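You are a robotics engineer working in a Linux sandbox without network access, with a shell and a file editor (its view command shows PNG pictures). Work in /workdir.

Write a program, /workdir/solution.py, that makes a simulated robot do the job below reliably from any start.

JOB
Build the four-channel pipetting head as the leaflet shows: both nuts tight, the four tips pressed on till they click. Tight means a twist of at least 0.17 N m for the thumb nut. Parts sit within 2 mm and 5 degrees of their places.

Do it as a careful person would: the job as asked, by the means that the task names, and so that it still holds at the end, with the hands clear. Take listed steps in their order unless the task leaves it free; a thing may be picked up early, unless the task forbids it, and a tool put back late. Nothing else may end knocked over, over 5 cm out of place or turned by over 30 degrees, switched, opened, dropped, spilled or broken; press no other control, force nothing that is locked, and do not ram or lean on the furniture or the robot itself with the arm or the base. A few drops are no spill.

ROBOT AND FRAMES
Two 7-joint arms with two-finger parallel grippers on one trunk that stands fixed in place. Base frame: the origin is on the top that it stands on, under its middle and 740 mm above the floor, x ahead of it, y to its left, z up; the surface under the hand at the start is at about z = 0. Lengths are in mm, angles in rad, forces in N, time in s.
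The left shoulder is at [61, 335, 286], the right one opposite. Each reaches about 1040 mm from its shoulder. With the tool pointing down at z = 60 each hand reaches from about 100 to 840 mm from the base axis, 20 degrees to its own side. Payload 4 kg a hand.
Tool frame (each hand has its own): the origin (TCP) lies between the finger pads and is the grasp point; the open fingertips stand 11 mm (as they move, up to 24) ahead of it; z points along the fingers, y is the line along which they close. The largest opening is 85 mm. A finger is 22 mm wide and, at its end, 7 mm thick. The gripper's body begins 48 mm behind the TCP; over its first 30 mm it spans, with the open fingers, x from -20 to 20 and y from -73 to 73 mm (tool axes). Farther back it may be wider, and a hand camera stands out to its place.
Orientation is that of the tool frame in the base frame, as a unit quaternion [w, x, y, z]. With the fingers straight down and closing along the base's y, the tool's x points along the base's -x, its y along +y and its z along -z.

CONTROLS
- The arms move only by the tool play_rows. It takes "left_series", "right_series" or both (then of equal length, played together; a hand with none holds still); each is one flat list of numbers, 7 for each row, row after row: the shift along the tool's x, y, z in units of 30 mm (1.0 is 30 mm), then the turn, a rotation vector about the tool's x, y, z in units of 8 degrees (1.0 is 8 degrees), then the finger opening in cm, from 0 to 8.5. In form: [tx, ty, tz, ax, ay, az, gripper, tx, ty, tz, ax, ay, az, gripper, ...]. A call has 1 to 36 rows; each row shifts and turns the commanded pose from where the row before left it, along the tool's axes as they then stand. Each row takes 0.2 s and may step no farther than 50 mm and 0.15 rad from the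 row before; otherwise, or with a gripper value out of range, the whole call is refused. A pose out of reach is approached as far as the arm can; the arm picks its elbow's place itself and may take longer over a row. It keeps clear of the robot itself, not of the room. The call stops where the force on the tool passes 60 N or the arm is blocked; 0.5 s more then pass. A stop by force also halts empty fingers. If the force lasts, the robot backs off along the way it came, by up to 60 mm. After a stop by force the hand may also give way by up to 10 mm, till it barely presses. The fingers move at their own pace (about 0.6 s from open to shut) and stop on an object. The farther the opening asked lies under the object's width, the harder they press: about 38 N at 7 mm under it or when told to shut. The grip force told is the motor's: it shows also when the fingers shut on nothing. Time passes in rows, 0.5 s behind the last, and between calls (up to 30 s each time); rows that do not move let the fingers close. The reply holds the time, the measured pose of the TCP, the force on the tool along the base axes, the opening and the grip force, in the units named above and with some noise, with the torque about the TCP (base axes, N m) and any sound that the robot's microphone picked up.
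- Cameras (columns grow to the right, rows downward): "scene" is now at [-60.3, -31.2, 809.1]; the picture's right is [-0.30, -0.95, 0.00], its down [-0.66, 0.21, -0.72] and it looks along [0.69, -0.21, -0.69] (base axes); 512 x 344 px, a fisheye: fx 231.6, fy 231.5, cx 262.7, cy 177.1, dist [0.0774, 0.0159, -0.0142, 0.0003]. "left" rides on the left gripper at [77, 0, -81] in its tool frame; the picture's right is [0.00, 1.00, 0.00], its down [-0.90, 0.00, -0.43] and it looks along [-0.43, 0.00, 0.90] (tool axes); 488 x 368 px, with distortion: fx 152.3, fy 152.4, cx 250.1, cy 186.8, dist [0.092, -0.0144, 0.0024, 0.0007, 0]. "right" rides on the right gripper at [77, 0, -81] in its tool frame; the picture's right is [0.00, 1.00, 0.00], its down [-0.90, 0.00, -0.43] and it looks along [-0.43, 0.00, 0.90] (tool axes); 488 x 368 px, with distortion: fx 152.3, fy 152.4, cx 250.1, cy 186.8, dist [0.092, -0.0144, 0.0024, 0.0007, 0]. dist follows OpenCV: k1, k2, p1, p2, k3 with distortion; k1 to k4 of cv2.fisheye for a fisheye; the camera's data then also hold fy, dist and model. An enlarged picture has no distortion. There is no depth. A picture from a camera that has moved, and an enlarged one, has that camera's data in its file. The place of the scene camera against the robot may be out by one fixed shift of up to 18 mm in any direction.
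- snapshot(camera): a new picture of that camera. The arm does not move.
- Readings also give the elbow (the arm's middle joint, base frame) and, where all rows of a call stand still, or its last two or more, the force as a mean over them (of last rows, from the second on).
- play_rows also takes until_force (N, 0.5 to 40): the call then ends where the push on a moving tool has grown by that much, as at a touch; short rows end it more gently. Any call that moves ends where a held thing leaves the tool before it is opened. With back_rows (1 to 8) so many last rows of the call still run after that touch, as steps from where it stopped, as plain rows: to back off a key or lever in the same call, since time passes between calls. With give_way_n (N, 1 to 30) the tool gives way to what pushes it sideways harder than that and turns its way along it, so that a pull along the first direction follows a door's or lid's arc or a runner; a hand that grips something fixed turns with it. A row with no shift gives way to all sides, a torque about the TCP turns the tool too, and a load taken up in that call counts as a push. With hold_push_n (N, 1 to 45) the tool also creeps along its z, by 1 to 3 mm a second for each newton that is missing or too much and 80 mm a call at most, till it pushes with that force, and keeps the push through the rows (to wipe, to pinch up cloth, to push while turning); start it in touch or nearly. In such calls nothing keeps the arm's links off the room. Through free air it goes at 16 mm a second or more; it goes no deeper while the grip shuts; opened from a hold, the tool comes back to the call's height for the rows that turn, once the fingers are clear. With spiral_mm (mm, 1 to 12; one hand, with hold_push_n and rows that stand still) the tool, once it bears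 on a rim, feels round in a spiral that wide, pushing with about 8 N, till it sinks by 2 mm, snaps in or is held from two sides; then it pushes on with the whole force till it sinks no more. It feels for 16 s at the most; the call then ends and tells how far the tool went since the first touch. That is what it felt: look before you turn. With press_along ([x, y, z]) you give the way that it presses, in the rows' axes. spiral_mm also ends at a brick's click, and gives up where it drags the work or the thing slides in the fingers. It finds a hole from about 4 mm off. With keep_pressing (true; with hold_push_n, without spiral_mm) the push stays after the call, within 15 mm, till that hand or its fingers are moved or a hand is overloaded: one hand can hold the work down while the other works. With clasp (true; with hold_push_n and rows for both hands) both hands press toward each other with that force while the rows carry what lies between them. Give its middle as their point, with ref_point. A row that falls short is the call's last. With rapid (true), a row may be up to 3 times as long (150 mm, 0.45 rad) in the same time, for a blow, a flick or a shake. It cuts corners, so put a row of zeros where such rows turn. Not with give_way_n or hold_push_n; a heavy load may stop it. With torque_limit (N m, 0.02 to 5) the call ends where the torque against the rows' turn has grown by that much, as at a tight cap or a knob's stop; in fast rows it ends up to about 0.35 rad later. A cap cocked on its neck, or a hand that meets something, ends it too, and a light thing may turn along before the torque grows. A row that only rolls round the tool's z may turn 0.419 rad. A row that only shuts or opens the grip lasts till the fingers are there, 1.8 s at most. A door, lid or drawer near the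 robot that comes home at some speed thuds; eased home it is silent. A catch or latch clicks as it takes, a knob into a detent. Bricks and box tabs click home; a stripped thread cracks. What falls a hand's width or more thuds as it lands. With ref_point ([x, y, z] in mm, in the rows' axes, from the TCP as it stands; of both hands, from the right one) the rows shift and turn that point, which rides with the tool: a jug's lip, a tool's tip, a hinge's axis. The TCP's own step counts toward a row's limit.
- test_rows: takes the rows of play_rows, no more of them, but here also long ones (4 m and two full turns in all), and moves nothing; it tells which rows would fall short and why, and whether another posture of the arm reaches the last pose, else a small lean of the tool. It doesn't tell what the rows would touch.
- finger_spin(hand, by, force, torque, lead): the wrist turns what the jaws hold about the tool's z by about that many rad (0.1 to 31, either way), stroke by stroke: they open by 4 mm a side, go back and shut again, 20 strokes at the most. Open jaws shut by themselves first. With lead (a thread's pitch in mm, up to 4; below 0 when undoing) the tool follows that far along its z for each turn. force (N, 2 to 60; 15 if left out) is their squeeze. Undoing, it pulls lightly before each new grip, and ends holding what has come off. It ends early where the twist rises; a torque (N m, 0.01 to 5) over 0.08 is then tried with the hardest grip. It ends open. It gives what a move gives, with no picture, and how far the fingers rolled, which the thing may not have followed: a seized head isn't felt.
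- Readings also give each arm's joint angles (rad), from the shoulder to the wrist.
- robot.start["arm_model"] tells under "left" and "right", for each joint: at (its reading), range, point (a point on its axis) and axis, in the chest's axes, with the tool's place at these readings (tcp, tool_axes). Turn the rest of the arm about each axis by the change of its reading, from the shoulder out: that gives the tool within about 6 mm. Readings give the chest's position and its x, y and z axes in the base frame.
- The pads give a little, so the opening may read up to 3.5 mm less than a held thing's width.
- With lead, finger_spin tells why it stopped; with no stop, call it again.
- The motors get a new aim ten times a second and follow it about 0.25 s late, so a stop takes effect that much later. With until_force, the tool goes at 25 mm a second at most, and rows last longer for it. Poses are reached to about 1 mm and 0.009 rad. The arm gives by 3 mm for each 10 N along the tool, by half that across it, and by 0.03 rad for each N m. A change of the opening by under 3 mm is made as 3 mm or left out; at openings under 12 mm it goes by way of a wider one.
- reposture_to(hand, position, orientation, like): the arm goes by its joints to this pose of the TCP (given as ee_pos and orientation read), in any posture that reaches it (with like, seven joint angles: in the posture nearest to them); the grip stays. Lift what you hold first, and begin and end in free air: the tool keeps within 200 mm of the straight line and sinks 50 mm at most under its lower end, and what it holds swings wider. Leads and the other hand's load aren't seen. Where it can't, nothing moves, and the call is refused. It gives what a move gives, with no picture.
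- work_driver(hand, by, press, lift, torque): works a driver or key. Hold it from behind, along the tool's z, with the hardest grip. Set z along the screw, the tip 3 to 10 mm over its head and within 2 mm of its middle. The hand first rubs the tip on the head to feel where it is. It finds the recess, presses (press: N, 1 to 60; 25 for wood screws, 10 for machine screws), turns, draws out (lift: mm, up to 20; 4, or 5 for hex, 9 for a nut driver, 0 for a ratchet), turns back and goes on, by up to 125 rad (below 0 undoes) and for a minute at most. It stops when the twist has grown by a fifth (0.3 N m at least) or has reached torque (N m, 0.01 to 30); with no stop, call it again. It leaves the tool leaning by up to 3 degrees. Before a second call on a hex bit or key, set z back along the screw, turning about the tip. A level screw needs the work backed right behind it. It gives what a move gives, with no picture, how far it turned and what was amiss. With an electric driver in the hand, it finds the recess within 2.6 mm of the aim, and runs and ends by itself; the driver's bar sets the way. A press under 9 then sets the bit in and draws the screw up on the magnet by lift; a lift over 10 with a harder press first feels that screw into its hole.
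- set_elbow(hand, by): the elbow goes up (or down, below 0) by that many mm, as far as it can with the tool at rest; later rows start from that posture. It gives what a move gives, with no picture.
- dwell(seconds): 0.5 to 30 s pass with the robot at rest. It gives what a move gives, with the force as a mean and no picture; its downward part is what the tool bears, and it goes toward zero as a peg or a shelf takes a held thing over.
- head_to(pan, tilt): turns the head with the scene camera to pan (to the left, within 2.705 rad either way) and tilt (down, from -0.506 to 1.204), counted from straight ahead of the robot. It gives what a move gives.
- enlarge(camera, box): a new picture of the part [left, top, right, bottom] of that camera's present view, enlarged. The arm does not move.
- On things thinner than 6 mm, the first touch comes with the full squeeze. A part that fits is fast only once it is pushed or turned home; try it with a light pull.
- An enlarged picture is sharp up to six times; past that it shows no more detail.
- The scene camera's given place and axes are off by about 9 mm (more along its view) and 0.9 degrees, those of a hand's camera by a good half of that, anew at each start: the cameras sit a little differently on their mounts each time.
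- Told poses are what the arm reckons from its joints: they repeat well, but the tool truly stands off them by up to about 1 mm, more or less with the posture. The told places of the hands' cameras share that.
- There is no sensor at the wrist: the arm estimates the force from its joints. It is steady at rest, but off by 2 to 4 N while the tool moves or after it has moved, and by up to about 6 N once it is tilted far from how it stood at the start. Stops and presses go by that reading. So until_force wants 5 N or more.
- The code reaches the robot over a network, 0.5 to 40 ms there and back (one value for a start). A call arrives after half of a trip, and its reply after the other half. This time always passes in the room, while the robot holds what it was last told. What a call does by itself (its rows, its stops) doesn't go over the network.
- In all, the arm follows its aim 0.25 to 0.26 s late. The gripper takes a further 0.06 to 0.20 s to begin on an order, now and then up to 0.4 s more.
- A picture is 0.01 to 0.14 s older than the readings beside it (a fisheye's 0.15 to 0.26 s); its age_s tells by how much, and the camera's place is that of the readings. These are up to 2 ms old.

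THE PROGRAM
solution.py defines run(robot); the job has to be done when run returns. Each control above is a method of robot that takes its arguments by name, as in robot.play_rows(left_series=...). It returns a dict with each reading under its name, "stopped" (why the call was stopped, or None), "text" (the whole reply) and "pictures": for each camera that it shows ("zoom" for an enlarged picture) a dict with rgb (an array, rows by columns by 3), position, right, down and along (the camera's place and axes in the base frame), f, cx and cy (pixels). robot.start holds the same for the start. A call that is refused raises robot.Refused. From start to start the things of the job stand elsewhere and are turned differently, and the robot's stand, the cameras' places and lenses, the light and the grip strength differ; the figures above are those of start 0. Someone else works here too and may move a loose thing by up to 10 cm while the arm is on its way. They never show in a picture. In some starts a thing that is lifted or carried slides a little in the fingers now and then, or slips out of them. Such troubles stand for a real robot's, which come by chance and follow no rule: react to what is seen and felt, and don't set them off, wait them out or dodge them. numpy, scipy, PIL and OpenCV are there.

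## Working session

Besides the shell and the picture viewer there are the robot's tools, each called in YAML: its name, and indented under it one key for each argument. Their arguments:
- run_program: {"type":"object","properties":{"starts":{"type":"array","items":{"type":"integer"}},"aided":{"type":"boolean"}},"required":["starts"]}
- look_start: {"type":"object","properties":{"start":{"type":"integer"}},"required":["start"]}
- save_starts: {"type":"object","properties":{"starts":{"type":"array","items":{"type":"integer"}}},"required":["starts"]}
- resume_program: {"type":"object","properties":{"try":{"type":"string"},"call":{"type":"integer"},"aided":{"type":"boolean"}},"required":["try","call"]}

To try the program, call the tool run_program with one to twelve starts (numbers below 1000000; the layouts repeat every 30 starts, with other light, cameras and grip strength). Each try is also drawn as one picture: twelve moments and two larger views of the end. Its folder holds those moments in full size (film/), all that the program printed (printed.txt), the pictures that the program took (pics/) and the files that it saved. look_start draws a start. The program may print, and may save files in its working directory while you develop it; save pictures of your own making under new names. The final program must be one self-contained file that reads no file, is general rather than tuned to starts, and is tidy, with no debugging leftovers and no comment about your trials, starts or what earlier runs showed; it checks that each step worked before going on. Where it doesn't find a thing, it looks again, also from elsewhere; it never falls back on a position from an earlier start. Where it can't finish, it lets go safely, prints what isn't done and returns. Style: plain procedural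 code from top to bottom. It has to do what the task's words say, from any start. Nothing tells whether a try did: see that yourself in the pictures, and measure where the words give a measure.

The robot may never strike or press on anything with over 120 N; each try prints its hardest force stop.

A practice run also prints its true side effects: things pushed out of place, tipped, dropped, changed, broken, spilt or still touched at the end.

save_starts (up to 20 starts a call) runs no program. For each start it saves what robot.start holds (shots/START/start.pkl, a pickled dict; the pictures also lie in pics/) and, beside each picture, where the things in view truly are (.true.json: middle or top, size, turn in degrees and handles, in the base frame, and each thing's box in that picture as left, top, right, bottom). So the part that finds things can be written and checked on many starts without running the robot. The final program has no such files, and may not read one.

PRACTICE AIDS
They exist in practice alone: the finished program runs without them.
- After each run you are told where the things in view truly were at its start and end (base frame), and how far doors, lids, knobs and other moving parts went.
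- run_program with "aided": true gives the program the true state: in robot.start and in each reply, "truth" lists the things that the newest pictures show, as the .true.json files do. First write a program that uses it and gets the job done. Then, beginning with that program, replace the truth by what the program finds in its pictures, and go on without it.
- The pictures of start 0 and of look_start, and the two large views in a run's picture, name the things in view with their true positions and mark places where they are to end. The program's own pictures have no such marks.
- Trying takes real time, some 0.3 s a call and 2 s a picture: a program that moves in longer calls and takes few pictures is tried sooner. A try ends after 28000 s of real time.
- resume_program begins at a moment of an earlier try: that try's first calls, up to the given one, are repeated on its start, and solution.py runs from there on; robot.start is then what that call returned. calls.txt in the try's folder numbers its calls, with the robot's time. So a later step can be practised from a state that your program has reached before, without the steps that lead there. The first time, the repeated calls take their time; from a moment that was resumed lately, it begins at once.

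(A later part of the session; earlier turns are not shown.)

```bash
cd /workdir && wc -l src/*.py dev/*.py && cat src/a_head.py src/b_motion.py
```

```text
   193 src/a_head.py
   253 src/b_motion.py
   331 src/c_vision.py
   126 src/d_survey.py
   149 src/e_plan.py
   258 src/f_handle.py
   146 src/g_run.py
    31 dev/calbase.py
    14 dev/dbg.py
    29 dev/e1.py
    23 dev/e2.py
     5 dev/ed.py
    66 dev/meas.py
    14 dev/mont.py
    21 dev/mos.py
    23 dev/off.py
    17 dev/ortho.py
    43 dev/t1.py
    29 dev/t2.py
    24 dev/t3.py
    31 dev/t4.py
    48 dev/t5.py
    24 dev/t6.py
    80 dev/t7.py
    19 dev/t8.py
    21 dev/t9.py
    56 dev/tlib.py
    43 dev/xlib.py
   120 dev/z_log.py
  2237 total
"""Builds the four-channel pipetting head.

The scene camera finds the things, each hand's camera is calibrated on the head's foot, and then every part is
looked at from near by, gripped, checked in the hand, put in its place by feel and checked there.
Lengths are in mm, angles in rad, and poses are 4 x 4 matrices in the robot's base frame.
"""
from contextlib import suppress
from functools import lru_cache
from itertools import product
from types import SimpleNamespace

import cv2
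import numpy as np
from scipy.spatial.transform import Rotation

HANDS = ("left", "right")
SIDE = {"left": 1, "right": -1}
UP = np.array([0.0, 0.0, 1.0])
SHOULDER = {hand: np.array([60.0, 330.0 * SIDE[hand], 286.0]) for hand in HANDS}
UPPER_ARM, FOREARM, WRIST_TO_TCP = 421.0, 314.0, 310.0

# The leaflet's steps: each kind of part, its places along the head's foot and the height at which it sits there.
CHANNELS = (-40.5, -13.5, 13.5, 40.5)
STUDS = (-78.0, 78.0)
PLACES = {"piston": CHANNELS, "guide": (0.0,), "ring": CHANNELS, "cylinder": CHANNELS, "clamp": (0.0,), "nut": STUDS,
          "tip": CHANNELS}
SEAT = {"piston": 20.0, "guide": 62.0, "ring": 70.0, "cylinder": 79.0, "clamp": 120.0, "nut": 128.0, "tip": 128.0}
MOUTH = {"piston": 30.0, "guide": 141.5, "ring": 103.0, "cylinder": 103.0, "clamp": 142.5, "nut": 141.5, "tip": 142.5}
NAME = {"piston": "piston", "guide": "guide plate", "ring": "seal ring", "cylinder": "cylinder", "clamp": "clamp plate",
        "nut": "thumb nut", "tip": "tip"}
FIRST_TOUCH = {"nut": 5.3, "tip": 3.7}
THREAD_PITCH, NUT_TORQUE = 1.0, 0.3

# Where the pads may press on a part: its width there, the lowest and highest height, and heights to aim at.
GRIP = {"piston": (8.0, 22, 80, (66,)), "ring": (15.4, 0, 9, (4.5,)), "cylinder": (16.0, 0, 41, (30, 20)),
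        "nut": (24.0, 4, 14, (9,)), "tip": (11.2, 16, 48, (34,)), "guide": (30.0, 0, 8, (4,)), "clamp": (30.0, 0, 8, (4,))}
SPARE, HOVER, MOST_LEAN = 10.0, 45.0, 0.55

# Round parts as (radius, height) outlines, from the foot outward, up and in again.
PROFILE = {
    "piston": [(0, 0), (7, 0), (7, 16), (4, 16), (4, 80.5), (2.6, 83), (0, 83)],
    "ring": [(4.3, 0.8), (5, 0), (7.6, 0), (7.6, 9), (5, 9), (4.3, 8.2)],
    "cylinder": [(0, 32), (4.3, 32), (4.3, 1), (5.3, 0), (8, 0), (8, 41), (4.4, 41), (4.4, 55.5), (3, 63.3), (0, 63.3)],
    "nut": [(3, 0.9), (3.9, 0), (8, 0), (8, 4), (11.9, 4), (11.9, 14), (3.1, 14)],
    "tip": [(0, 16), (4.7, 16), (4.7, 0), (6.2, 0), (6.2, 16), (5.6, 16), (4.9, 42), (0.8, 84), (0, 84)],
}
PLATE_HOLES = {"guide": (5.6, 6.0), "clamp": (5.4, 3.8)}
RACK_PLACES = [(x, y) for x in (-63, -21, 21, 63) for y in (-25, 25)]
IN_RACK = {"piston": 4.0, "tip": 12.0}
ON_STAND = 14.0
TABLE_REACH = (560.0, 365.0)

# The room that things take, as rounded prisms: middle x and y, half length, half width, corner radius, foot, top.
SOLIDS = {
    "piston": [(0, 0, 0, 0, 7, 0, 16), (0, 0, 0, 0, 4, 16, 83)],
    "ring": [(0, 0, 0, 0, 7.6, 0, 9)],
    "cylinder": [(0, 0, 0, 0, 8, 0, 41), (0, 0, 0, 0, 4.4, 41, 63.3)],
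    "nut": [(0, 0, 0, 0, 12, 0, 14)],
    "tip": [(0, 0, 0, 0, 6.2, 0, 16), (0, 0, 0, 0, 5.4, 16, 50), (0, 0, 0, 0, 3, 50, 84)],
    "guide": [(0, 0, 92, 15, 0, 0, 8)],
    "clamp": [(0, 0, 92, 15, 0, 0, 8)],
    "base": [(0, 0, 115, 40, 0, 0, 8), (0, 0, 92, 18, 0, 8, 30), *[(x, 0, 0, 0, 6.3, 30, 62) for x in STUDS],
             *[(x, 0, 0, 0, 4.4, 62, 141.5) for x in STUDS]],
    "rack": [(0, 0, 90, 50, 0, 0, 12), *[(x, y, 0, 0, 3.5, 12, 24) for x, y in RACK_PLACES]],
    "stand": [(-60, 0, 5, 53, 0, 0, 14), (60, 0, 5, 53, 0, 0, 14), (0, 0, 60, 10, 0, 0, 6)],
    "leaflet": [(0, 148.5, 212, 150, 0, -120, 0)],
    "wall": [(0, 150, 700, 150, 0, 0, 900)],
    "table": [(0, 0, 1500, 1500, 0, -100, 0)],
    "robot": [(0, 0, 0, 0, 55, 0, 45), (0, 0, 0, 0, 30, 45, 330), (2, 0, 72, 22, 4, 105, 142),
              (60, 330, 0, 0, 52, 0, 345), (60, -330, 0, 0, 52, 0, 345)],
}
SUPPORTS = ("table", "base", "rack", "stand")

# Colours against the table's: ranges of log(red / green), log(blue / green) and log(brightness).
SLATE = ((-0.25, 0.1), (0.06, 0.32), (-3, 0.15))
TINT = {
    "piston": [((-0.2, 0.25), (-0.3, 0.25), (-3, 3))],
    "cylinder": [((-0.15, 0.25), (-0.35, 0.06), (-1.3, 3)), ((-0.15, 0.2), (-0.3, 0.2), (-0.1, 3))],
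    "ring": [((0.35, 3), (-0.5, 0.4), (-3, 3))],
    "nut": [((-0.25, 0.6), (-3, -0.33), (-3, 3)), ((-0.25, 0.2), (-3, 0.05), (0.4, 3))],
    "tip": [((-3, -0.18), (0.25, 3), (-3, 3))],
    "guide": [((-3, -0.3), (-3, 0.05), (-3, 3))],
    "clamp": [((-0.2, 0.15), (0.0, 0.32), (-3, -0.4))],
    "base": [SLATE],
    "rack": [SLATE],
    "leaflet": [((-0.15, 0.1), (0.0, 0.2), (0.0, 3))],
    "wall": [((0.0, 0.3), (-0.4, -0.08), (-3, 0.1))],
}


class Trouble(Exception):
    """A step went wrong; the job may try it again."""


# ---------------------------------------------------------------- geometry

def frame(position=(0, 0, 0), turn=(0, 0, 0)):
    pose = np.eye(4)
    pose[:3, :3] = Rotation.from_rotvec(turn).as_matrix()
    pose[:3, 3] = position
    return pose


def spin(angle):
    return frame(turn=(0, 0, angle))


def inverse(pose):
    back = np.eye(4)
    back[:3, :3] = pose[:3, :3].T
    back[:3, 3] = -pose[:3, 3] @ pose[:3, :3]
    return back


def apply(pose, points):
    return np.asarray(points, float) @ pose[:3, :3].T + pose[:3, 3]


def shifted(pose, by):
    moved = np.array(pose)
    moved[..., :3, 3] += by
    return moved


def turn_of(pose):
    return Rotation.from_matrix(pose[:3, :3]).as_rotvec()


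def size_of(vectors):
    return np.linalg.norm(vectors, axis=-1)


def unit(vectors):
    return vectors / (size_of(vectors)[..., None] + 1e-12)


def heading(vector):
    return np.arctan2(vector[1], vector[0])


def tilt_of(pose):
    return np.arccos(np.clip(pose[..., 2, 2], -1, 1))


def blend(start, end, share):
    pose = start @ frame(turn=share * turn_of(inverse(start) @ end))
    pose[:3, 3] = start[:3, 3] + share * (end[:3, 3] - start[:3, 3])
    return pose


def height_of(kind):
    return max(solid[6] for solid in SOLIDS[kind])


def middle_of(kind, pose):
    return apply(pose, height_of(kind) / 2 * UP)


@lru_cache(None)
def rim_of(solid, shrink=1.0):
    """Points round the foot and round the top of a solid."""
    x, y, length, width, radius, foot, top = solid
    angle = np.arange(16) * np.pi / 8
    out = np.column_stack([np.cos(angle), np.sin(angle)])
    flat = [x, y] + shrink * (out / np.abs(out).max(axis=1, keepdims=True) * [length, width] + out * radius)
    return np.vstack([np.column_stack([flat, np.full(16, z)]) for z in (foot, top)])


def lowest_point(kind, pose):
    return apply(pose, np.vstack([rim_of(solid) for solid in SOLIDS[kind]]))[:, 2].min()


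def add_thing(job, kind, pose, seen_by=None):
    """Notes a thing. A loose one is noted with the camera that saw it, a fixed or mounted one without."""
    thing = SimpleNamespace(kind=kind, pose=pose, seen_by=seen_by, solids=SOLIDS[kind], barred={hand: [] for hand in HANDS})
    job.things.append(thing)
    return thing


def lose(job, thing):
    """Strikes a thing off the list, and notes where to look for it first."""
    job.things = [other for other in job.things if other is not thing]
    job.lost_at = thing.pose[:3, 3]


def things_of(job, kind):
    return [thing for thing in job.things if thing.kind == kind]


def loose(job, kind):
    return [thing for thing in things_of(job, kind) if thing.seen_by]


# ---------------------------------------------------------------- the arms and the room they need

def arm_shape(hand, position, pointing):
    """With the elbow up: the way from the shoulder to the wrist, and the forearm's direction."""
    reach = position - WRIST_TO_TCP * pointing - SHOULDER[hand]
    span = size_of(reach)
    bend = np.arccos(np.clip((span ** 2 - UPPER_ARM ** 2 - FOREARM ** 2) / (2 * UPPER_ARM * FOREARM), -1, 1))
    slope = np.arccos(reach[..., 2] / span) + np.arctan2(UPPER_ARM * np.sin(bend), FOREARM + UPPER_ARM * np.cos(bend))
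    return reach, unit(reach * [1, 1, 0]) * np.sin(slope)[..., None] + UP * np.cos(slope)[..., None]


def roll_of(hand, poses):
    """The last joint's angle: 0 where the camera is on the outside of the wrist's bend."""
    forearm = arm_shape(hand, poses[..., :3, 3], poses[..., :3, 2])[1]
    return np.arctan2((forearm * poses[..., :3, 1]).sum(-1), (forearm * poses[..., :3, 0]).sum(-1))


def tool_pose(hand, position, roll, pointing=-UP):
    position, pointing = np.array(position, float), unit(np.array(pointing, float))
    aside = unit(np.cross(pointing, arm_shape(hand, position, pointing)[1]))
    pose = np.eye(4)
    pose[:3] = np.column_stack([np.cross(aside, pointing), aside, pointing, position])
    return pose @ spin(-roll)


def strain(hand, poses):
    """How near the poses lie to the arm's limits: 0 where it is at ease, 1 or more where it cannot go."""
    pointing = poses[..., :3, 2]
    reach, forearm = arm_shape(hand, poses[..., :3, 3], pointing)
    kink = np.arccos(np.clip((forearm * pointing).sum(-1), -1, 1))
    twist = np.arccos(np.clip((unit(np.cross(forearm, pointing)) * unit(np.cross(UP, reach))).sum(-1), -1, 1))
    return np.max([0 * kink, (320 - size_of(reach)) / 65, (size_of(reach) - 620) / 100, (220 - size_of(reach[..., :2])) / 120,
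                   (kink - 1.7) / 0.28, (0.6 - kink) / 0.35, (twist - 1.0) / 0.9,
                   (np.abs(roll_of(hand, poses)) - 1.7) / 1.0], axis=0)


def fingertip(opening):
    return np.interp(opening, (16, 30, 45, 85), (24.2, 23.4, 22, 11))


@lru_cache(None)
def gripper_balls(opening):
    """The gripper and the wrist as balls (x, y, z, radius) in the tool frame."""
    inner, tip = opening / 2, fingertip(opening - 10)
    finger = [(x, inner + 3.2, z, 3.2) for x in (-7.8, -2.6, 2.6, 7.8) for z in np.linspace(tip - 3.2, -10, 6)]
    finger += [(x, inner + y, tip, 0) for x in (-11, 11) for y in (0, 6.5)]
    finger += [(x, inner + 13, z, 0) for x in (-8, 8) for z in np.linspace(tip - 7, -19, 6)]
    finger += [(0, inner + 6.5, z, 6.5) for z in np.linspace(tip - 12, -19, 4)]
    finger += [(0, inner + 6, -32, 15), (0, inner + 19, -32, 15), (0, inner + 22, -52, 20), (0, 50, -70, 21),
               (0, 25, -67, 20), (0, 20, -90, 27), (63, 30, -153, 23)]
    middle = [(0, 0, -67, 20), (0, 0, -120, 43), (0, 0, -155, 45), (-40, 0, -100, 23), (82, 0, -98, 25), (55, 0, -115, 20),
              (63, 0, -153, 23), *[(0, 0, z, 55) for z in (-200, -245, -290, -325)]]
    return np.vstack([finger, np.array(finger) * [1, -1, 1, 1], middle])


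def part_balls(kind, hold):
    """A held part as balls in the tool frame."""
    if kind not in PROFILE:
        balls = np.array([(x, y, 4, 6) for x in np.linspace(-88, 88, 15) for y in (-10, 10)])
    else:
        balls = np.array([(0, 0, z, radius) for *_, radius, foot, top in SOLIDS[kind] for z in np.linspace(foot, top, 4)])
    return np.column_stack([apply(hold, balls[:, :3]), balls[:, 3]])


def arm_links(job, hand):
    """An arm as it stands, as things."""
    tool = measured(job, hand)
    joints = [SHOULDER[hand], np.array(job.reading[hand + "_elbow"]), apply(tool, -WRIST_TO_TCP * UP), tool[:3, 3]]
    links = []
    for start, end, radius in zip(joints, joints[1:], (65, 55, 80)):
        along = unit(end - start)
        pose = frame(start, unit(np.cross(UP, along)) * np.arccos(np.clip(along[2], -1, 1)))
        links.append(SimpleNamespace(kind="robot", pose=pose, seen_by=None,
                                     solids=[(0, 0, 0, 0, radius, -30, size_of(end - start) + 30)]))
    return links


def gaps(things, poses, balls, most=30.0):
    """For each solid of the things near by and each pose of the balls, the least gap between them."""
    points = (np.einsum("nij,kj->nki", poses[:, :3, :3], balls[:, :3]) + poses[:, None, :3, 3]).reshape(-1, 3)
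    radii = np.tile(balls[:, 3], len(poses))
    low, high = points.T - radii - most, points.T + radii + most
    least = [np.full(len(poses), most)]
    for thing in things:
        doubt = 25.0 if thing.kind == "wall" else 1.5 if thing.seen_by else 0.0
        corners = apply(thing.pose, np.vstack([rim_of(solid) for solid in thing.solids]))
        within = (low < corners.max(axis=0)[:, None] + doubt) & (high > corners.min(axis=0)[:, None] - doubt)
        near = np.flatnonzero(within[0] & within[1] & within[2])
        local = apply(inverse(thing.pose), points[near])
        for x, y, length, width, radius, foot, top in thing.solids if len(near) else ():
            over = np.abs(local[:, :2] - [x, y]) - [length, width]
            side = size_of(np.maximum(over, 0)) + np.minimum(over.max(axis=1), 0) - radius - doubt
            end = np.maximum(foot - local[:, 2], local[:, 2] - top)
            gap = np.full(len(points), most)
            gap[near] = np.hypot(np.maximum(side, 0), np.maximum(end, 0)) + np.minimum(np.maximum(side, end), 0) - radii[near]
            least.append(gap.reshape(len(poses), len(balls)).min(axis=1))
    return np.array(least)


def room_at(things, points, most=30.0):
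    """How far each point lies from the nearest of the things."""
    return gaps(things, shifted(np.tile(np.eye(4), (len(points), 1, 1)), points), np.zeros((1, 4)), most).min(axis=0)


# ---------------------------------------------------------------- moving the hands

def measured(job, hand):
    w, x, y, z = job.reading[hand + "_orientation"]
    return frame(job.reading[hand + "_ee_pos"], Rotation.from_quat([x, y, z, w]).as_rotvec())


def series(job, hand, path):
    rows, at = [], job.aim[hand]
    for pose in path:
        step = inverse(at) @ pose
        rows += [*(step[:3, 3] / 30), *(turn_of(step) / np.radians(8)), job.opening[hand] / 10]
        at = pose
    return {hand + "_series": [float(value) for value in rows]}


def play(job, hand, path, rest=0, **options):
    """Plays a row for each pose, then still rows. Tells why the robot stopped, or None."""
    path = list(path) + [path[-1] if len(path) else job.aim[hand]] * rest
    for first in range(0, len(path), 36):
        part = path[first:first + 36]
        job.reading = job.robot.play_rows(**series(job, hand, part), **options)
        job.aim[hand] = part[-1]
        if job.reading["stopped"] or options.keys() & {"hold_push_n", "give_way_n"}:
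            job.aim[hand] = measured(job, hand)
            return job.reading["stopped"]
    return None


def steps(start, end, step):
    """Poses along a straight way, in even steps."""
    count = int(np.ceil(max(size_of(end[:3, 3] - start[:3, 3]) / step, size_of(turn_of(inverse(start) @ end)) / 0.05, 0.1)))
    return [blend(start, end, (index + 1) / count) for index in range(count)]


def swing(hand, start, end, step=36.0, turn=0.11):
    """Poses along a straight way, gently begun and ended, on which the last joint turns evenly."""
    first, last = [np.array([*pose[:3, 3], *pose[:3, 2], roll_of(hand, pose)]) for pose in (start, end)]
    shares = np.linspace(0, 1, 13)
    marks = [tool_pose(hand, at[:3], at[6], at[3:6]) for at in first + shares[:, None] * (last - first)]
    effort = np.cumsum([0] + [max(size_of(move[:3, 3]) / step, size_of(turn_of(move)) / turn, 1e-3)
                              for move in (inverse(one) @ other for one, other in zip(marks, marks[1:]))])
    paces = np.cumsum([0.4, *[1] * int(effort[-1]), 0.6, *[0.25] * int(effort[-1] > 0.5)])
    shares = np.interp(paces / paces[-1] * effort[-1], effort, shares)
    return [tool_pose(hand, at[:3], at[6], at[3:6]) for at in first + shares[:, None] * (last - first)]


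def move(job, hand, path, rest=0):
    """Goes along a path through free air and checks that the hand has arrived."""
    stopped = play(job, hand, path, rest)
    for _ in range(3):
        off = inverse(path[-1]) @ measured(job, hand)
        if not stopped and size_of(off[:3, 3]) < 3 and size_of(turn_of(off)) < 0.03:
            job.aim[hand] = blend(path[-1], measured(job, hand), 0.4 if rest else 0.0)
            return
        stopped = stopped or play(job, hand, [], 3)
    job.aim[hand] = measured(job, hand)
    raise Trouble(f"the {hand} hand did not get to {np.round(path[-1][:3, 3])} ({stopped or 'out of reach'})")


def feel_toward(job, hand, goal, force, step=3.0):
    """Goes slowly toward the goal till it touches something. Tells how far short of it the hand has stayed."""
    if size_of(goal[:3, 3] - job.aim[hand][:3, 3]) > 0.2:
        play(job, hand, steps(job.aim[hand], goal, step), until_force=force)
    return size_of(goal[:3, 3] - measured(job, hand)[:3, 3])


def set_fingers(job, hand, opening):
    job.opening[hand] = opening
    play(job, hand, [], 3)
    return job.reading[hand + "_opening"]


def other_hand(hand):
    return HANDS[1 - HANDS.index(hand)]


def route(job, hand, start, goal):
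    """The lowest way that goes up, across and down with room to spare, or None."""
    balls = gripper_balls(job.opening[hand])
    if job.held and job.held.hand == hand:
        balls = np.vstack([balls, part_balls(job.held.kind, job.held.hold)])
    things = job.things + arm_links(job, other_hand(hand))
    for height in range(int(min(start[2, 3], goal[2, 3])), 470, 20):
        corners = [start, *[shifted(pose, max(0, height - pose[2, 3]) * UP) for pose in (start, goal)], goal]
        across = np.array([corners[1], *swing(hand, corners[1], corners[2], 12.0, 0.07)])
        share = np.minimum(np.arange(len(across)), np.arange(len(across))[::-1])
        if strain(hand, across).max() < 1.08 and np.all(gaps(things, across, balls) > np.minimum(4 + 3 * share, 20)):
            upright = [gaps(things, np.array([low, *steps(low, high, 8.0)]), balls).min(axis=0)
                       for low, high in ((start, corners[1]), (goal, corners[2]))]
            if all(gap.min() > min(1.0, gap[0] - 1.0) for gap in upright):
                return [pose for one, other in zip(corners, corners[1:]) if not np.allclose(one, other, atol=1e-3)
                        for pose in swing(hand, one, other)] or [goal]
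    return None


def can_follow(job, hand, way):
    """Whether the hand can get to the first pose and straight on to the others; the robot is asked for the sake
    of its joints and of its own body."""
    park(job, other_hand(hand))
    path = route(job, hand, job.aim[hand], way[0])
    if path is None:
        return False
    path += [pose for ends in zip(way, way[1:]) for pose in steps(*ends, 15.0)]
    marks = path[::-1][::int(np.ceil(len(path) / 36))][::-1]
    try:
        return "would fall short" not in job.robot.test_rows(**series(job, hand, marks))["text"]
    except job.robot.Refused:
        return True


def raise_elbow(job, hand):
    """Brings an elbow that has drifted aside back over the line from the shoulder to the wrist."""
    tool = measured(job, hand)
    aside = unit(np.cross(UP, arm_shape(hand, tool[:3, 3], tool[:3, 2])[0]))
    if abs((job.reading[hand + "_elbow"] - SHOULDER[hand]) @ aside) > 90:
        job.reading = job.robot.set_elbow(hand=hand, by=200)
        job.aim[hand] = measured(job, hand)


def travel(job, hand, goal, rest=3):
    if not np.allclose(goal, parking_pose(hand)):
        park(job, other_hand(hand))
    raise_elbow(job, hand)
    path = route(job, hand, job.aim[hand], goal)
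    if path is None:
        raise Trouble(f"the {hand} hand has no free way to {np.round(goal[:3, 3])}")
    move(job, hand, path, rest)


def parking_pose(hand):
    return tool_pose(hand, (380, 330 * SIDE[hand], 480), 0, (0.5, 0, -0.87))


def park(job, hand):
    if size_of(job.aim[hand][:3, 3] - parking_pose(hand)[:3, 3]) > 20:
        travel(job, hand, parking_pose(hand), 0)


def unwind(job, hand):
    """Takes an arm from whatever posture it is in to its parking pose, with the elbow up."""
    play(job, hand, steps(job.aim[hand], shifted(job.aim[hand], max(0, 390 - job.aim[hand][2, 3]) * UP), 20))
    goal = parking_pose(hand)
    x, y, z, w = Rotation.from_matrix(goal[:3, :3]).as_quat()
    job.reading = job.robot.reposture_to(hand=hand, position=goal[:3, 3].tolist(), like=[0, -0.3, 0, 1.7, 0, 1.2, 0],
                                         orientation=[float(part) for part in (w, x, y, z)])
    job.aim[hand] = measured(job, hand)
```

```bash
cd /workdir && cat src/c_vision.py
```

```text
# ---------------------------------------------------------------- pictures

def make_view(rgb, camera, told, f, centre):
    """A pinhole picture; told is the camera's pose as the robot reckons it."""
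    light = cv2.GaussianBlur(np.log(rgb.astype(np.float32) + 12), (0, 0), 0.8)
    return SimpleNamespace(rgb=rgb, light=light, camera=camera, told=told, f=f, centre=np.array(centre, float),
                           hidden=np.zeros(rgb.shape[:2], np.uint8), maps={}, masked={})


def told_pose(picture):
    pose = np.eye(4)
    pose[:3] = np.transpose([picture[key] for key in ("right", "down", "along", "position")])
    return frame(pose[:3, 3], turn_of(pose))


def camera_pose(job, view):
    return view.told @ job.correction[view.camera]


def project(job, view, points):
    local = apply(inverse(camera_pose(job, view)), points)
    return local[..., :2] / np.maximum(local[..., 2:], 1.0) * view.f + view.centre


def point_seen(job, view, pixel, height):
    """The point at this height that a pixel shows."""
    camera = camera_pose(job, view)
    ray = camera[:3, :3] @ [*(pixel - view.centre), view.f]
    return camera[:3, 3] + ray * (height - camera[2, 3]) / ray[2]


def pixel_size(job, view, point):
    return max(apply(inverse(camera_pose(job, view)), point)[2], 20.0) / view.f


def lens_matrix(f, fy, centre):
    return np.array([[f, 0, centre[0]], [0, fy, centre[1]], [0, 0, 1]])


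def look_at(job, camera, point, width):
    """An enlarged picture, about so many mm wide around the point."""
    lens = job.lens[camera]
    eye = told_pose(lens) if camera == "scene" else measured(job, camera) @ job.mount[camera] @ job.correction[camera]
    local = np.maximum(apply(inverse(eye), point), [-np.inf, -np.inf, 20.0])
    model = cv2.fisheye if lens.get("model") == "fisheye" else cv2
    pixel = model.projectPoints(local.reshape(1, 1, 3), np.zeros(3), np.zeros(3),
                                lens_matrix(lens["f"], lens.get("fy", lens["f"]), (lens["cx"], lens["cy"])),
                                np.array(lens.get("dist", [0] * 4), float))[0].ravel()
    size = np.array(lens["rgb"].shape[1::-1])
    half = np.clip(width / 2 * lens["f"] / size_of(local), size[0] / 14, size[1] / 2 - 1)
    pixel = np.clip(pixel, half, size - half)
    box = [float(edge) for edge in (*(pixel - half), *(pixel + half))]
    picture = job.robot.enlarge(camera=camera, box=box)["pictures"]["zoom"]
    return make_view(picture["rgb"], camera, told_pose(picture), picture["f"], (picture["cx"], picture["cy"]))


def stitch(tiles):
    """Joins the scene camera's pictures into one that looks straight down on the table."""
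    told = frame(tiles[0].told[:3, 3], np.pi * unit(np.array([1.0, -1.0, 0.0])))
    scale, size = 0.75, (1840, 1200)
    f, centre = told[2, 3] / scale, (np.array([690, 820]) - told[1::-1, 3]) / scale
    total, weight = np.zeros((*size[::-1], 3), np.float32), np.full(size[::-1], 1e-6, np.float32)
    for tile in tiles:
        warp = lens_matrix(f, f, centre) @ (inverse(told) @ tile.told)[:3, :3] @ np.linalg.inv(
            lens_matrix(tile.f, tile.f, tile.centre))
        share = cv2.warpPerspective(np.outer(*map(np.bartlett, tile.rgb.shape[:2])).astype(np.float32) ** 2, warp, size)
        total += share[..., None] * cv2.warpPerspective(tile.rgb, warp, size, None, cv2.INTER_CUBIC, cv2.BORDER_REPLICATE)
        weight += share
    return make_view((total / weight[..., None]).round().astype(np.uint8), "scene", told, f, centre)


def overview(job):
    for hand in HANDS:
        park(job, hand)
    return stitch([look_at(job, "scene", (x, y, 0), 370) for x in (50, 350, 650) for y in (-560, -290, 0, 290, 560)])


def note_table_colour(job, views):
    """The table fills most of these pictures, and is lighter than most of what else they show."""
    colours = np.vstack([view.light[::4, ::4].reshape(-1, 3) for view in views])
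    ranked = colours[np.argsort(colours.sum(axis=1))]
    job.table_colour[views[0].camera] = np.median(ranked[int(0.45 * len(ranked)):int(0.85 * len(ranked))], axis=0)


def hide(job, view, thing):
    """Takes a known thing out of the picture. What lies flat stays in it, since parts may stand on it, and so
    does the leaflet's lower end, since they may show against it."""
    for solid in [(0, 175, 212, 125, 0, -120, 0)] if thing.kind == "leaflet" else thing.solids:
        points = np.linspace(*np.split(apply(thing.pose, rim_of(solid)), 2), 12).reshape(-1, 3)
        points = points[apply(inverse(camera_pose(job, view)), points)[:, 2] > 30]
        if len(points) and (thing.kind not in SUPPORTS or solid[6] > 30):
            hull = cv2.convexHull(project(job, view, points).astype(np.int32))
            cv2.fillConvexPoly(view.hidden, hull, 1)
            cv2.polylines(view.hidden, [hull], True, 1, 5)
    view.masked = {}


# ---------------------------------------------------------------- outlines
# An outline is an array of rows (point, tangent, shade). Shade 1 means that the picture is darker to the tangent's
# left, seen from above; 0 that either side may be.

def circle(centre, radius, gap, shade=0):
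    count = max(4, int(2 * np.pi * radius / gap))
    angle = np.arange(count) * 2 * np.pi / count
    cos, sin, zero = np.cos(angle), np.sin(angle), np.zeros(count)
    return np.column_stack([centre + radius * np.column_stack([cos, sin, zero]), -sin, cos, zero, zero + shade])


def segment(start, end, gap, shade=0):
    start, end = np.array(start, float), np.array(end, float)
    count = max(1, int(size_of(end - start) / gap))
    points = start + (np.arange(count)[:, None] + 0.5) / count * (end - start)
    return np.column_stack([points, np.tile([*unit(end - start), shade], (count, 1))])


def slab_outline(length, width, low, high, eye, gap, shade=0):
    """The top edges of a slab and the foot of each side that faces the eye."""
    edges = []
    for x, y in ((1, 0), (0, 1), (-1, 0), (0, -1)):
        middle = np.array([x * length, y * width, 0]) / 2
        half = np.array([-y * (length - 9), x * (width - 9), 0]) / 2
        facing = (eye - middle) @ [x, y, 0] > 0
        if facing and low is not None:
            edges.append(segment(middle - half + low * UP, middle + half + low * UP, gap, shade))
        edges.append(segment(middle - half + high * UP, middle + half + high * UP, gap, 0 if facing else shade))
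    return np.vstack(edges)


@lru_cache(None)
def section_of(kind):
    """Where a round part is solid, by height and radius in tenths of a mm."""
    section = np.zeros((900, 130), np.uint8)
    cv2.fillPoly(section, [np.round(np.array(PROFILE[kind]) * 10).astype(np.int32) + [0, 10]], 1)
    section = cv2.copyMakeBorder(section, 0, 0, 2, 0, cv2.BORDER_REFLECT)
    return cv2.erode(section, np.ones((3, 3), np.uint8))[:, 2:]


def round_outline(kind, eye, gap):
    """The rims and flanks of a round part that the eye can see."""
    profile = np.array(PROFILE[kind], float)
    edges = []
    for before, here, after in zip(np.roll(profile, 1, 0), profile, np.roll(profile, -1, 0)):
        if here[0] > 0 and unit(here - before) @ unit(after - here) < 0.9:
            edges.append(circle(here[1] * UP, here[0], gap))
        wide, rise = after - here
        if rise > 2:
            cosine = (here[0] + wide / rise * (eye[2] - here[1])) / max(np.hypot(*eye[:2]), 1e-6)
            for sign in (-1, 1) * bool(abs(cosine) < 1):
                angle = heading(eye) + sign * np.arccos(cosine)
                out = np.array([np.cos(angle), np.sin(angle), 0])
                steep = size_of(unit(eye - here[1] * UP)[:2])
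                edges.append(segment(here[0] * out + here[1] * UP, after[0] * out + after[1] * UP, gap / max(steep, 0.2)))
    edges = np.vstack(edges)
    rays = edges[:, None, :3] + unit(eye - edges[:, None, :3]) * np.geomspace(0.4, 90, 36)[:, None]
    across = np.clip(np.hypot(rays[..., 0], rays[..., 1]) * 10 + 0.5, 0, 129).astype(int)
    along = np.clip(rays[..., 2] * 10 + 10.5, 0, 899).astype(int)
    return edges[~section_of(kind)[along, across].any(axis=1)]


def outline(kind, eye, gap):
    """What an eye at this place, in the thing's own frame, sees of it."""
    if kind in PROFILE:
        return round_outline(kind, eye, gap)
    if kind in PLATE_HOLES:
        channel, stud = PLATE_HOLES[kind]
        holes = [circle([x, 0, 8], stud if x in STUDS else channel, gap) for x in CHANNELS + STUDS]
        return np.vstack([slab_outline(184, 30, 0, 8, eye, 2 * gap), *holes])
    if kind == "rack":
        return slab_outline(180, 100, 0, 12, eye, 2 * gap, 1)
    if kind == "leaflet":
        corners = [(-211, 150, 0), (-211, 0, 0), (211, 0, 0), (211, 150, 0)]
        return np.vstack([segment(start, end, 2 * gap) for start, end in zip(corners, corners[1:])])
    if kind == "wall":
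        return segment((-600, 0, 0), (600, 0, 0), 3 * gap)
    holes = [circle([x, 0, 30], 7.95, gap, 1) for x in CHANNELS]
    return np.vstack([slab_outline(229.7, 79.7, 0, 6.7, eye, 2 * gap, 1), slab_outline(184, 36, None, 30, eye, 2 * gap), *holes])


def placed_outline(job, view, kind, pose, pixels=3.0):
    """The outline in the base frame, with points some pixels apart, and the unit normals in the picture."""
    eye = apply(inverse(pose), camera_pose(job, view)[:3, 3])
    edges = outline(kind, eye, max(0.5, pixels * pixel_size(job, view, pose[:3, 3])))
    cells = project(job, view, apply(pose, edges[:, :3])) // (0.8 * pixels)
    edges = edges[np.unique(cells @ [1, 1e5], return_index=True)[1]]
    points = apply(pose, edges[:, :3])
    along = unit(project(job, view, points + 0.01 * edges[:, 3:6] @ pose[:3, :3].T) - project(job, view, points))
    return points, along[:, ::-1] * [-1, 1], edges[:, 6]


@lru_cache(None)
def body_points(kind):
    """Points at which a thing shows its own colour."""
    if kind == "wall":
        return np.array([(x, 0, 40) for x in range(-600, 601, 50)])
    if kind in PROFILE:
        return np.vstack([rim_of(solid, 0.7)[::2] for solid in SOLIDS[kind][:2]])
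    return rim_of(SOLIDS[kind][0], 0.85)[16:]


# ---------------------------------------------------------------- matching outlines to pictures

def picture_map(job, view, name, blur):
    """The edges of a picture, as (cos, sin) of twice their angle, its open parts, or those with a kind's colour."""
    if name == "edges" and name not in view.maps:
        dx = cv2.Sobel(view.light, cv2.CV_32F, 1, 0, scale=1 / 8)
        dy = cv2.Sobel(view.light, cv2.CV_32F, 0, 1, scale=1 / 8)
        xx, yy, xy = (dx * dx).sum(2), (dy * dy).sum(2), (dx * dy).sum(2)
        view.maps[name] = np.dstack([xx - yy, 2 * xy]) / (xx + yy + 6 * np.median(xx + yy) + 0.012 ** 2)[..., None]
    if name == "open":
        view.maps[name] = np.ones(view.hidden.shape, np.float32)
    if name not in view.maps:
        red, green, blue = cv2.split(view.light - job.table_colour[view.camera])
        colour = red - green, blue - green, (red + green + blue) / 3
        view.maps[name] = np.max([np.min([np.minimum(value - low, high - value) for value, (low, high) in zip(colour, ranges)],
                                         axis=0) for ranges in TINT[name]], axis=0).clip(-0.04, 0.04) / 0.08 + 0.5
    if (name, blur) not in view.masked:
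        shown = view.maps[name].copy()
        shown[view.hidden > 0] = 0
        shown = cv2.GaussianBlur(shown, (0, 0), blur)
        shown[[0, -1]] = shown[:, [0, -1]] = 0
        view.masked[name, blur] = shown
    return view.masked[name, blur]


def sample(job, view, name, blur, points):
    shown = picture_map(job, view, name, blur)
    pixels = np.rint(project(job, view, points)).astype(int)
    return shown[pixels[..., 1].clip(0, shown.shape[0] - 1), pixels[..., 0].clip(0, shown.shape[1] - 1)]


def scores(job, views, kind, pose, shifts=np.zeros((1, 3)), blur=1.0):
    """How well the pictures show the thing, by its edges and its colour, from 0 to 1, for each shift of the pose."""
    total = 0.0
    for view in views:
        points, normals, _ = placed_outline(job, view, kind, pose, 1.5 + 1.5 * blur)
        double = np.column_stack([normals[:, 0] ** 2 - normals[:, 1] ** 2, 2 * normals[:, 0] * normals[:, 1]])
        edges = np.einsum("spk,pk->s", sample(job, view, "edges", blur, points + shifts[:, None]), double) / len(points)
        tint = sample(job, view, kind, blur, apply(pose, body_points(kind)) + shifts[:, None]).mean(axis=1)
        shown = np.maximum(sample(job, view, "open", blur, points[::3] + shifts[:, None]).mean(axis=1), 0.7)
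        total += edges / shown * (0.3 + 0.7 * np.minimum(1.3 * tint / shown, 1))
    return total / len(views)


def search(job, views, kind, poses, reach, count=1, axes=((1, 0, 0), (0, 1, 0)), pitch=None):
    """The best few of the poses, each shifted within reach along the axes, as (score, pose)."""
    size = min(pixel_size(job, view, poses[0][:3, 3]) for view in views)
    pitch = pitch or max(size, reach / 14)
    marks = np.arange(-np.ceil(reach / pitch), np.ceil(reach / pitch) + 1) * pitch
    shifts = np.array(list(product(marks, repeat=len(axes)))) @ np.array(axes, float)
    shifts = shifts[size_of(shifts) <= reach + pitch / 2]
    found = []
    for pose in poses:
        merit = scores(job, views, kind, pose, shifts, float(max(1, round(0.6 * pitch / size))))
        for _ in range(min(count, 3)):
            found.append((float(merit.max()), shifted(pose, shifts[merit.argmax()])))
            merit[size_of(shifts - shifts[merit.argmax()]) < 4 * pitch] = 0
    return best_first(found)[:count]


def nearest_edges(view, pixels, normals, shade, reach):
    """How far along each normal the picture's edge lies, in pixels, and how much that is to be trusted."""
    marks = np.arange(-reach - 1, reach + 1.01, 0.5)
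    strip = 0
    for aside in (-1.5, 0, 1.5):
        spots = (pixels + aside * normals[:, ::-1] * [1, -1])[:, None] + marks[:, None] * normals[:, None]
        strip = strip + cv2.remap(view.light, spots.astype(np.float32), None, cv2.INTER_CUBIC, None, cv2.BORDER_REPLICATE) / 3
    change = strip[:, 2:] - strip[:, :-2]
    strength = np.where(shade[:, None] * change.sum(axis=2) < 0, 0, size_of(change))
    left, middle, right = strength[:, :-2], strength[:, 1:-1], strength[:, 2:]
    merit = np.where((middle > left) & (middle >= right), np.sqrt(middle) * np.exp(-0.85 * (marks[2:-2] / reach) ** 2), 0)
    pick = np.arange(len(pixels)), merit.argmax(axis=1)
    offset = marks[2:-2][pick[1]] + (left - right)[pick] / np.minimum((left - 2 * middle + right)[pick], -1e-9) / 4
    inside = np.all((pixels > 3) & (pixels < np.array(view.hidden.shape[::-1]) - 4), axis=1)
    inside[inside] = view.hidden[tuple(pixels[inside].astype(int).T[::-1])] == 0
    trust = inside * (merit[pick] > 0) * (middle[pick] > 0.02) * np.minimum(middle[pick] / 0.08, 1)
    return np.where(trust > 0, offset, 0), trust


def fit(job, views, kind, pose, free, reaches=(5, 3, 2, 2), calibrate=False):
    """Fits the pose to the pictures' edges and gives (score, pose). free lists the twists (shift, turn about the
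    thing's middle) allowed, each as long as it is likely to be. With calibrate, the camera's own place is fitted too."""
    free = np.array(free, float).reshape(-1, 6)
    mount = np.diag([8, 8, 8, 0.012, 0.012, 0.012]) if calibrate else np.zeros((0, 6))
    total = np.zeros(len(free) + len(mount))
    for reach in reaches:
        slopes, offsets, trusts = [], [], []
        pivot = middle_of(kind, pose) if kind in PLACES else pose[:3, 3]
        for view in views:
            points, normals, shade = placed_outline(job, view, kind, pose)
            pixels = project(job, view, points)
            offset, trust = nearest_edges(view, pixels, normals, shade, reach)
            camera = camera_pose(job, view)
            flows = [twist[:3] + np.cross(twist[3:], points - pivot) for twist in free]
            flows += [-camera[:3, :3] @ twist[:3] - np.cross(camera[:3, :3] @ twist[3:], points - camera[:3, 3])
                      for twist in mount]
            slopes.append(((project(job, view, points + 1e-3 * np.array(flows)) - pixels) * normals).sum(axis=2).T / 1e-3)
            offsets.append(offset)
            trusts.append(trust)
        slope, offset, trust = np.vstack(slopes), np.concatenate(offsets), np.concatenate(trusts)
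        change = np.zeros(len(total))
        for _ in range(8):
            weight = trust / (1 + ((offset - slope @ change) / max(0.6, reach / 4)) ** 2)
            change = np.linalg.solve(slope.T @ (slope * weight[:, None]) + 4 * np.eye(len(total)),
                                     slope.T @ (weight * offset) - 4 * total)
        total += change
        twist = change[:len(free)] @ free
        pose = frame(pivot + twist[:3], twist[3:]) @ shifted(pose, -pivot)
        if calibrate:
            twist = change[len(free):] @ mount
            job.correction[views[0].camera] = job.correction[views[0].camera] @ frame(twist[:3], twist[3:])
    return float(scores(job, views, kind, pose)[0]), pose


def twists(shifts=(), turns=()):
    return [[*shift, 0, 0, 0] for shift in shifts] + [[0, 0, 0, *turn] for turn in turns]


SLIDE = twists([(5, 0, 0), (0, 5, 0)])
SLIDE_AND_TURN = SLIDE + twists(turns=[(0, 0, 0.1)])
SLIDE_AND_RISE = SLIDE + twists([(0, 0, 5)])
ANY_WAY = twists(5 * np.eye(3), 0.2 * np.eye(3))


def best_first(entries):
    return sorted(entries, key=lambda entry: -entry[0])


def best_of(entries):
    return max(entries, key=lambda entry: entry[0], default=(0.0, None))
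```

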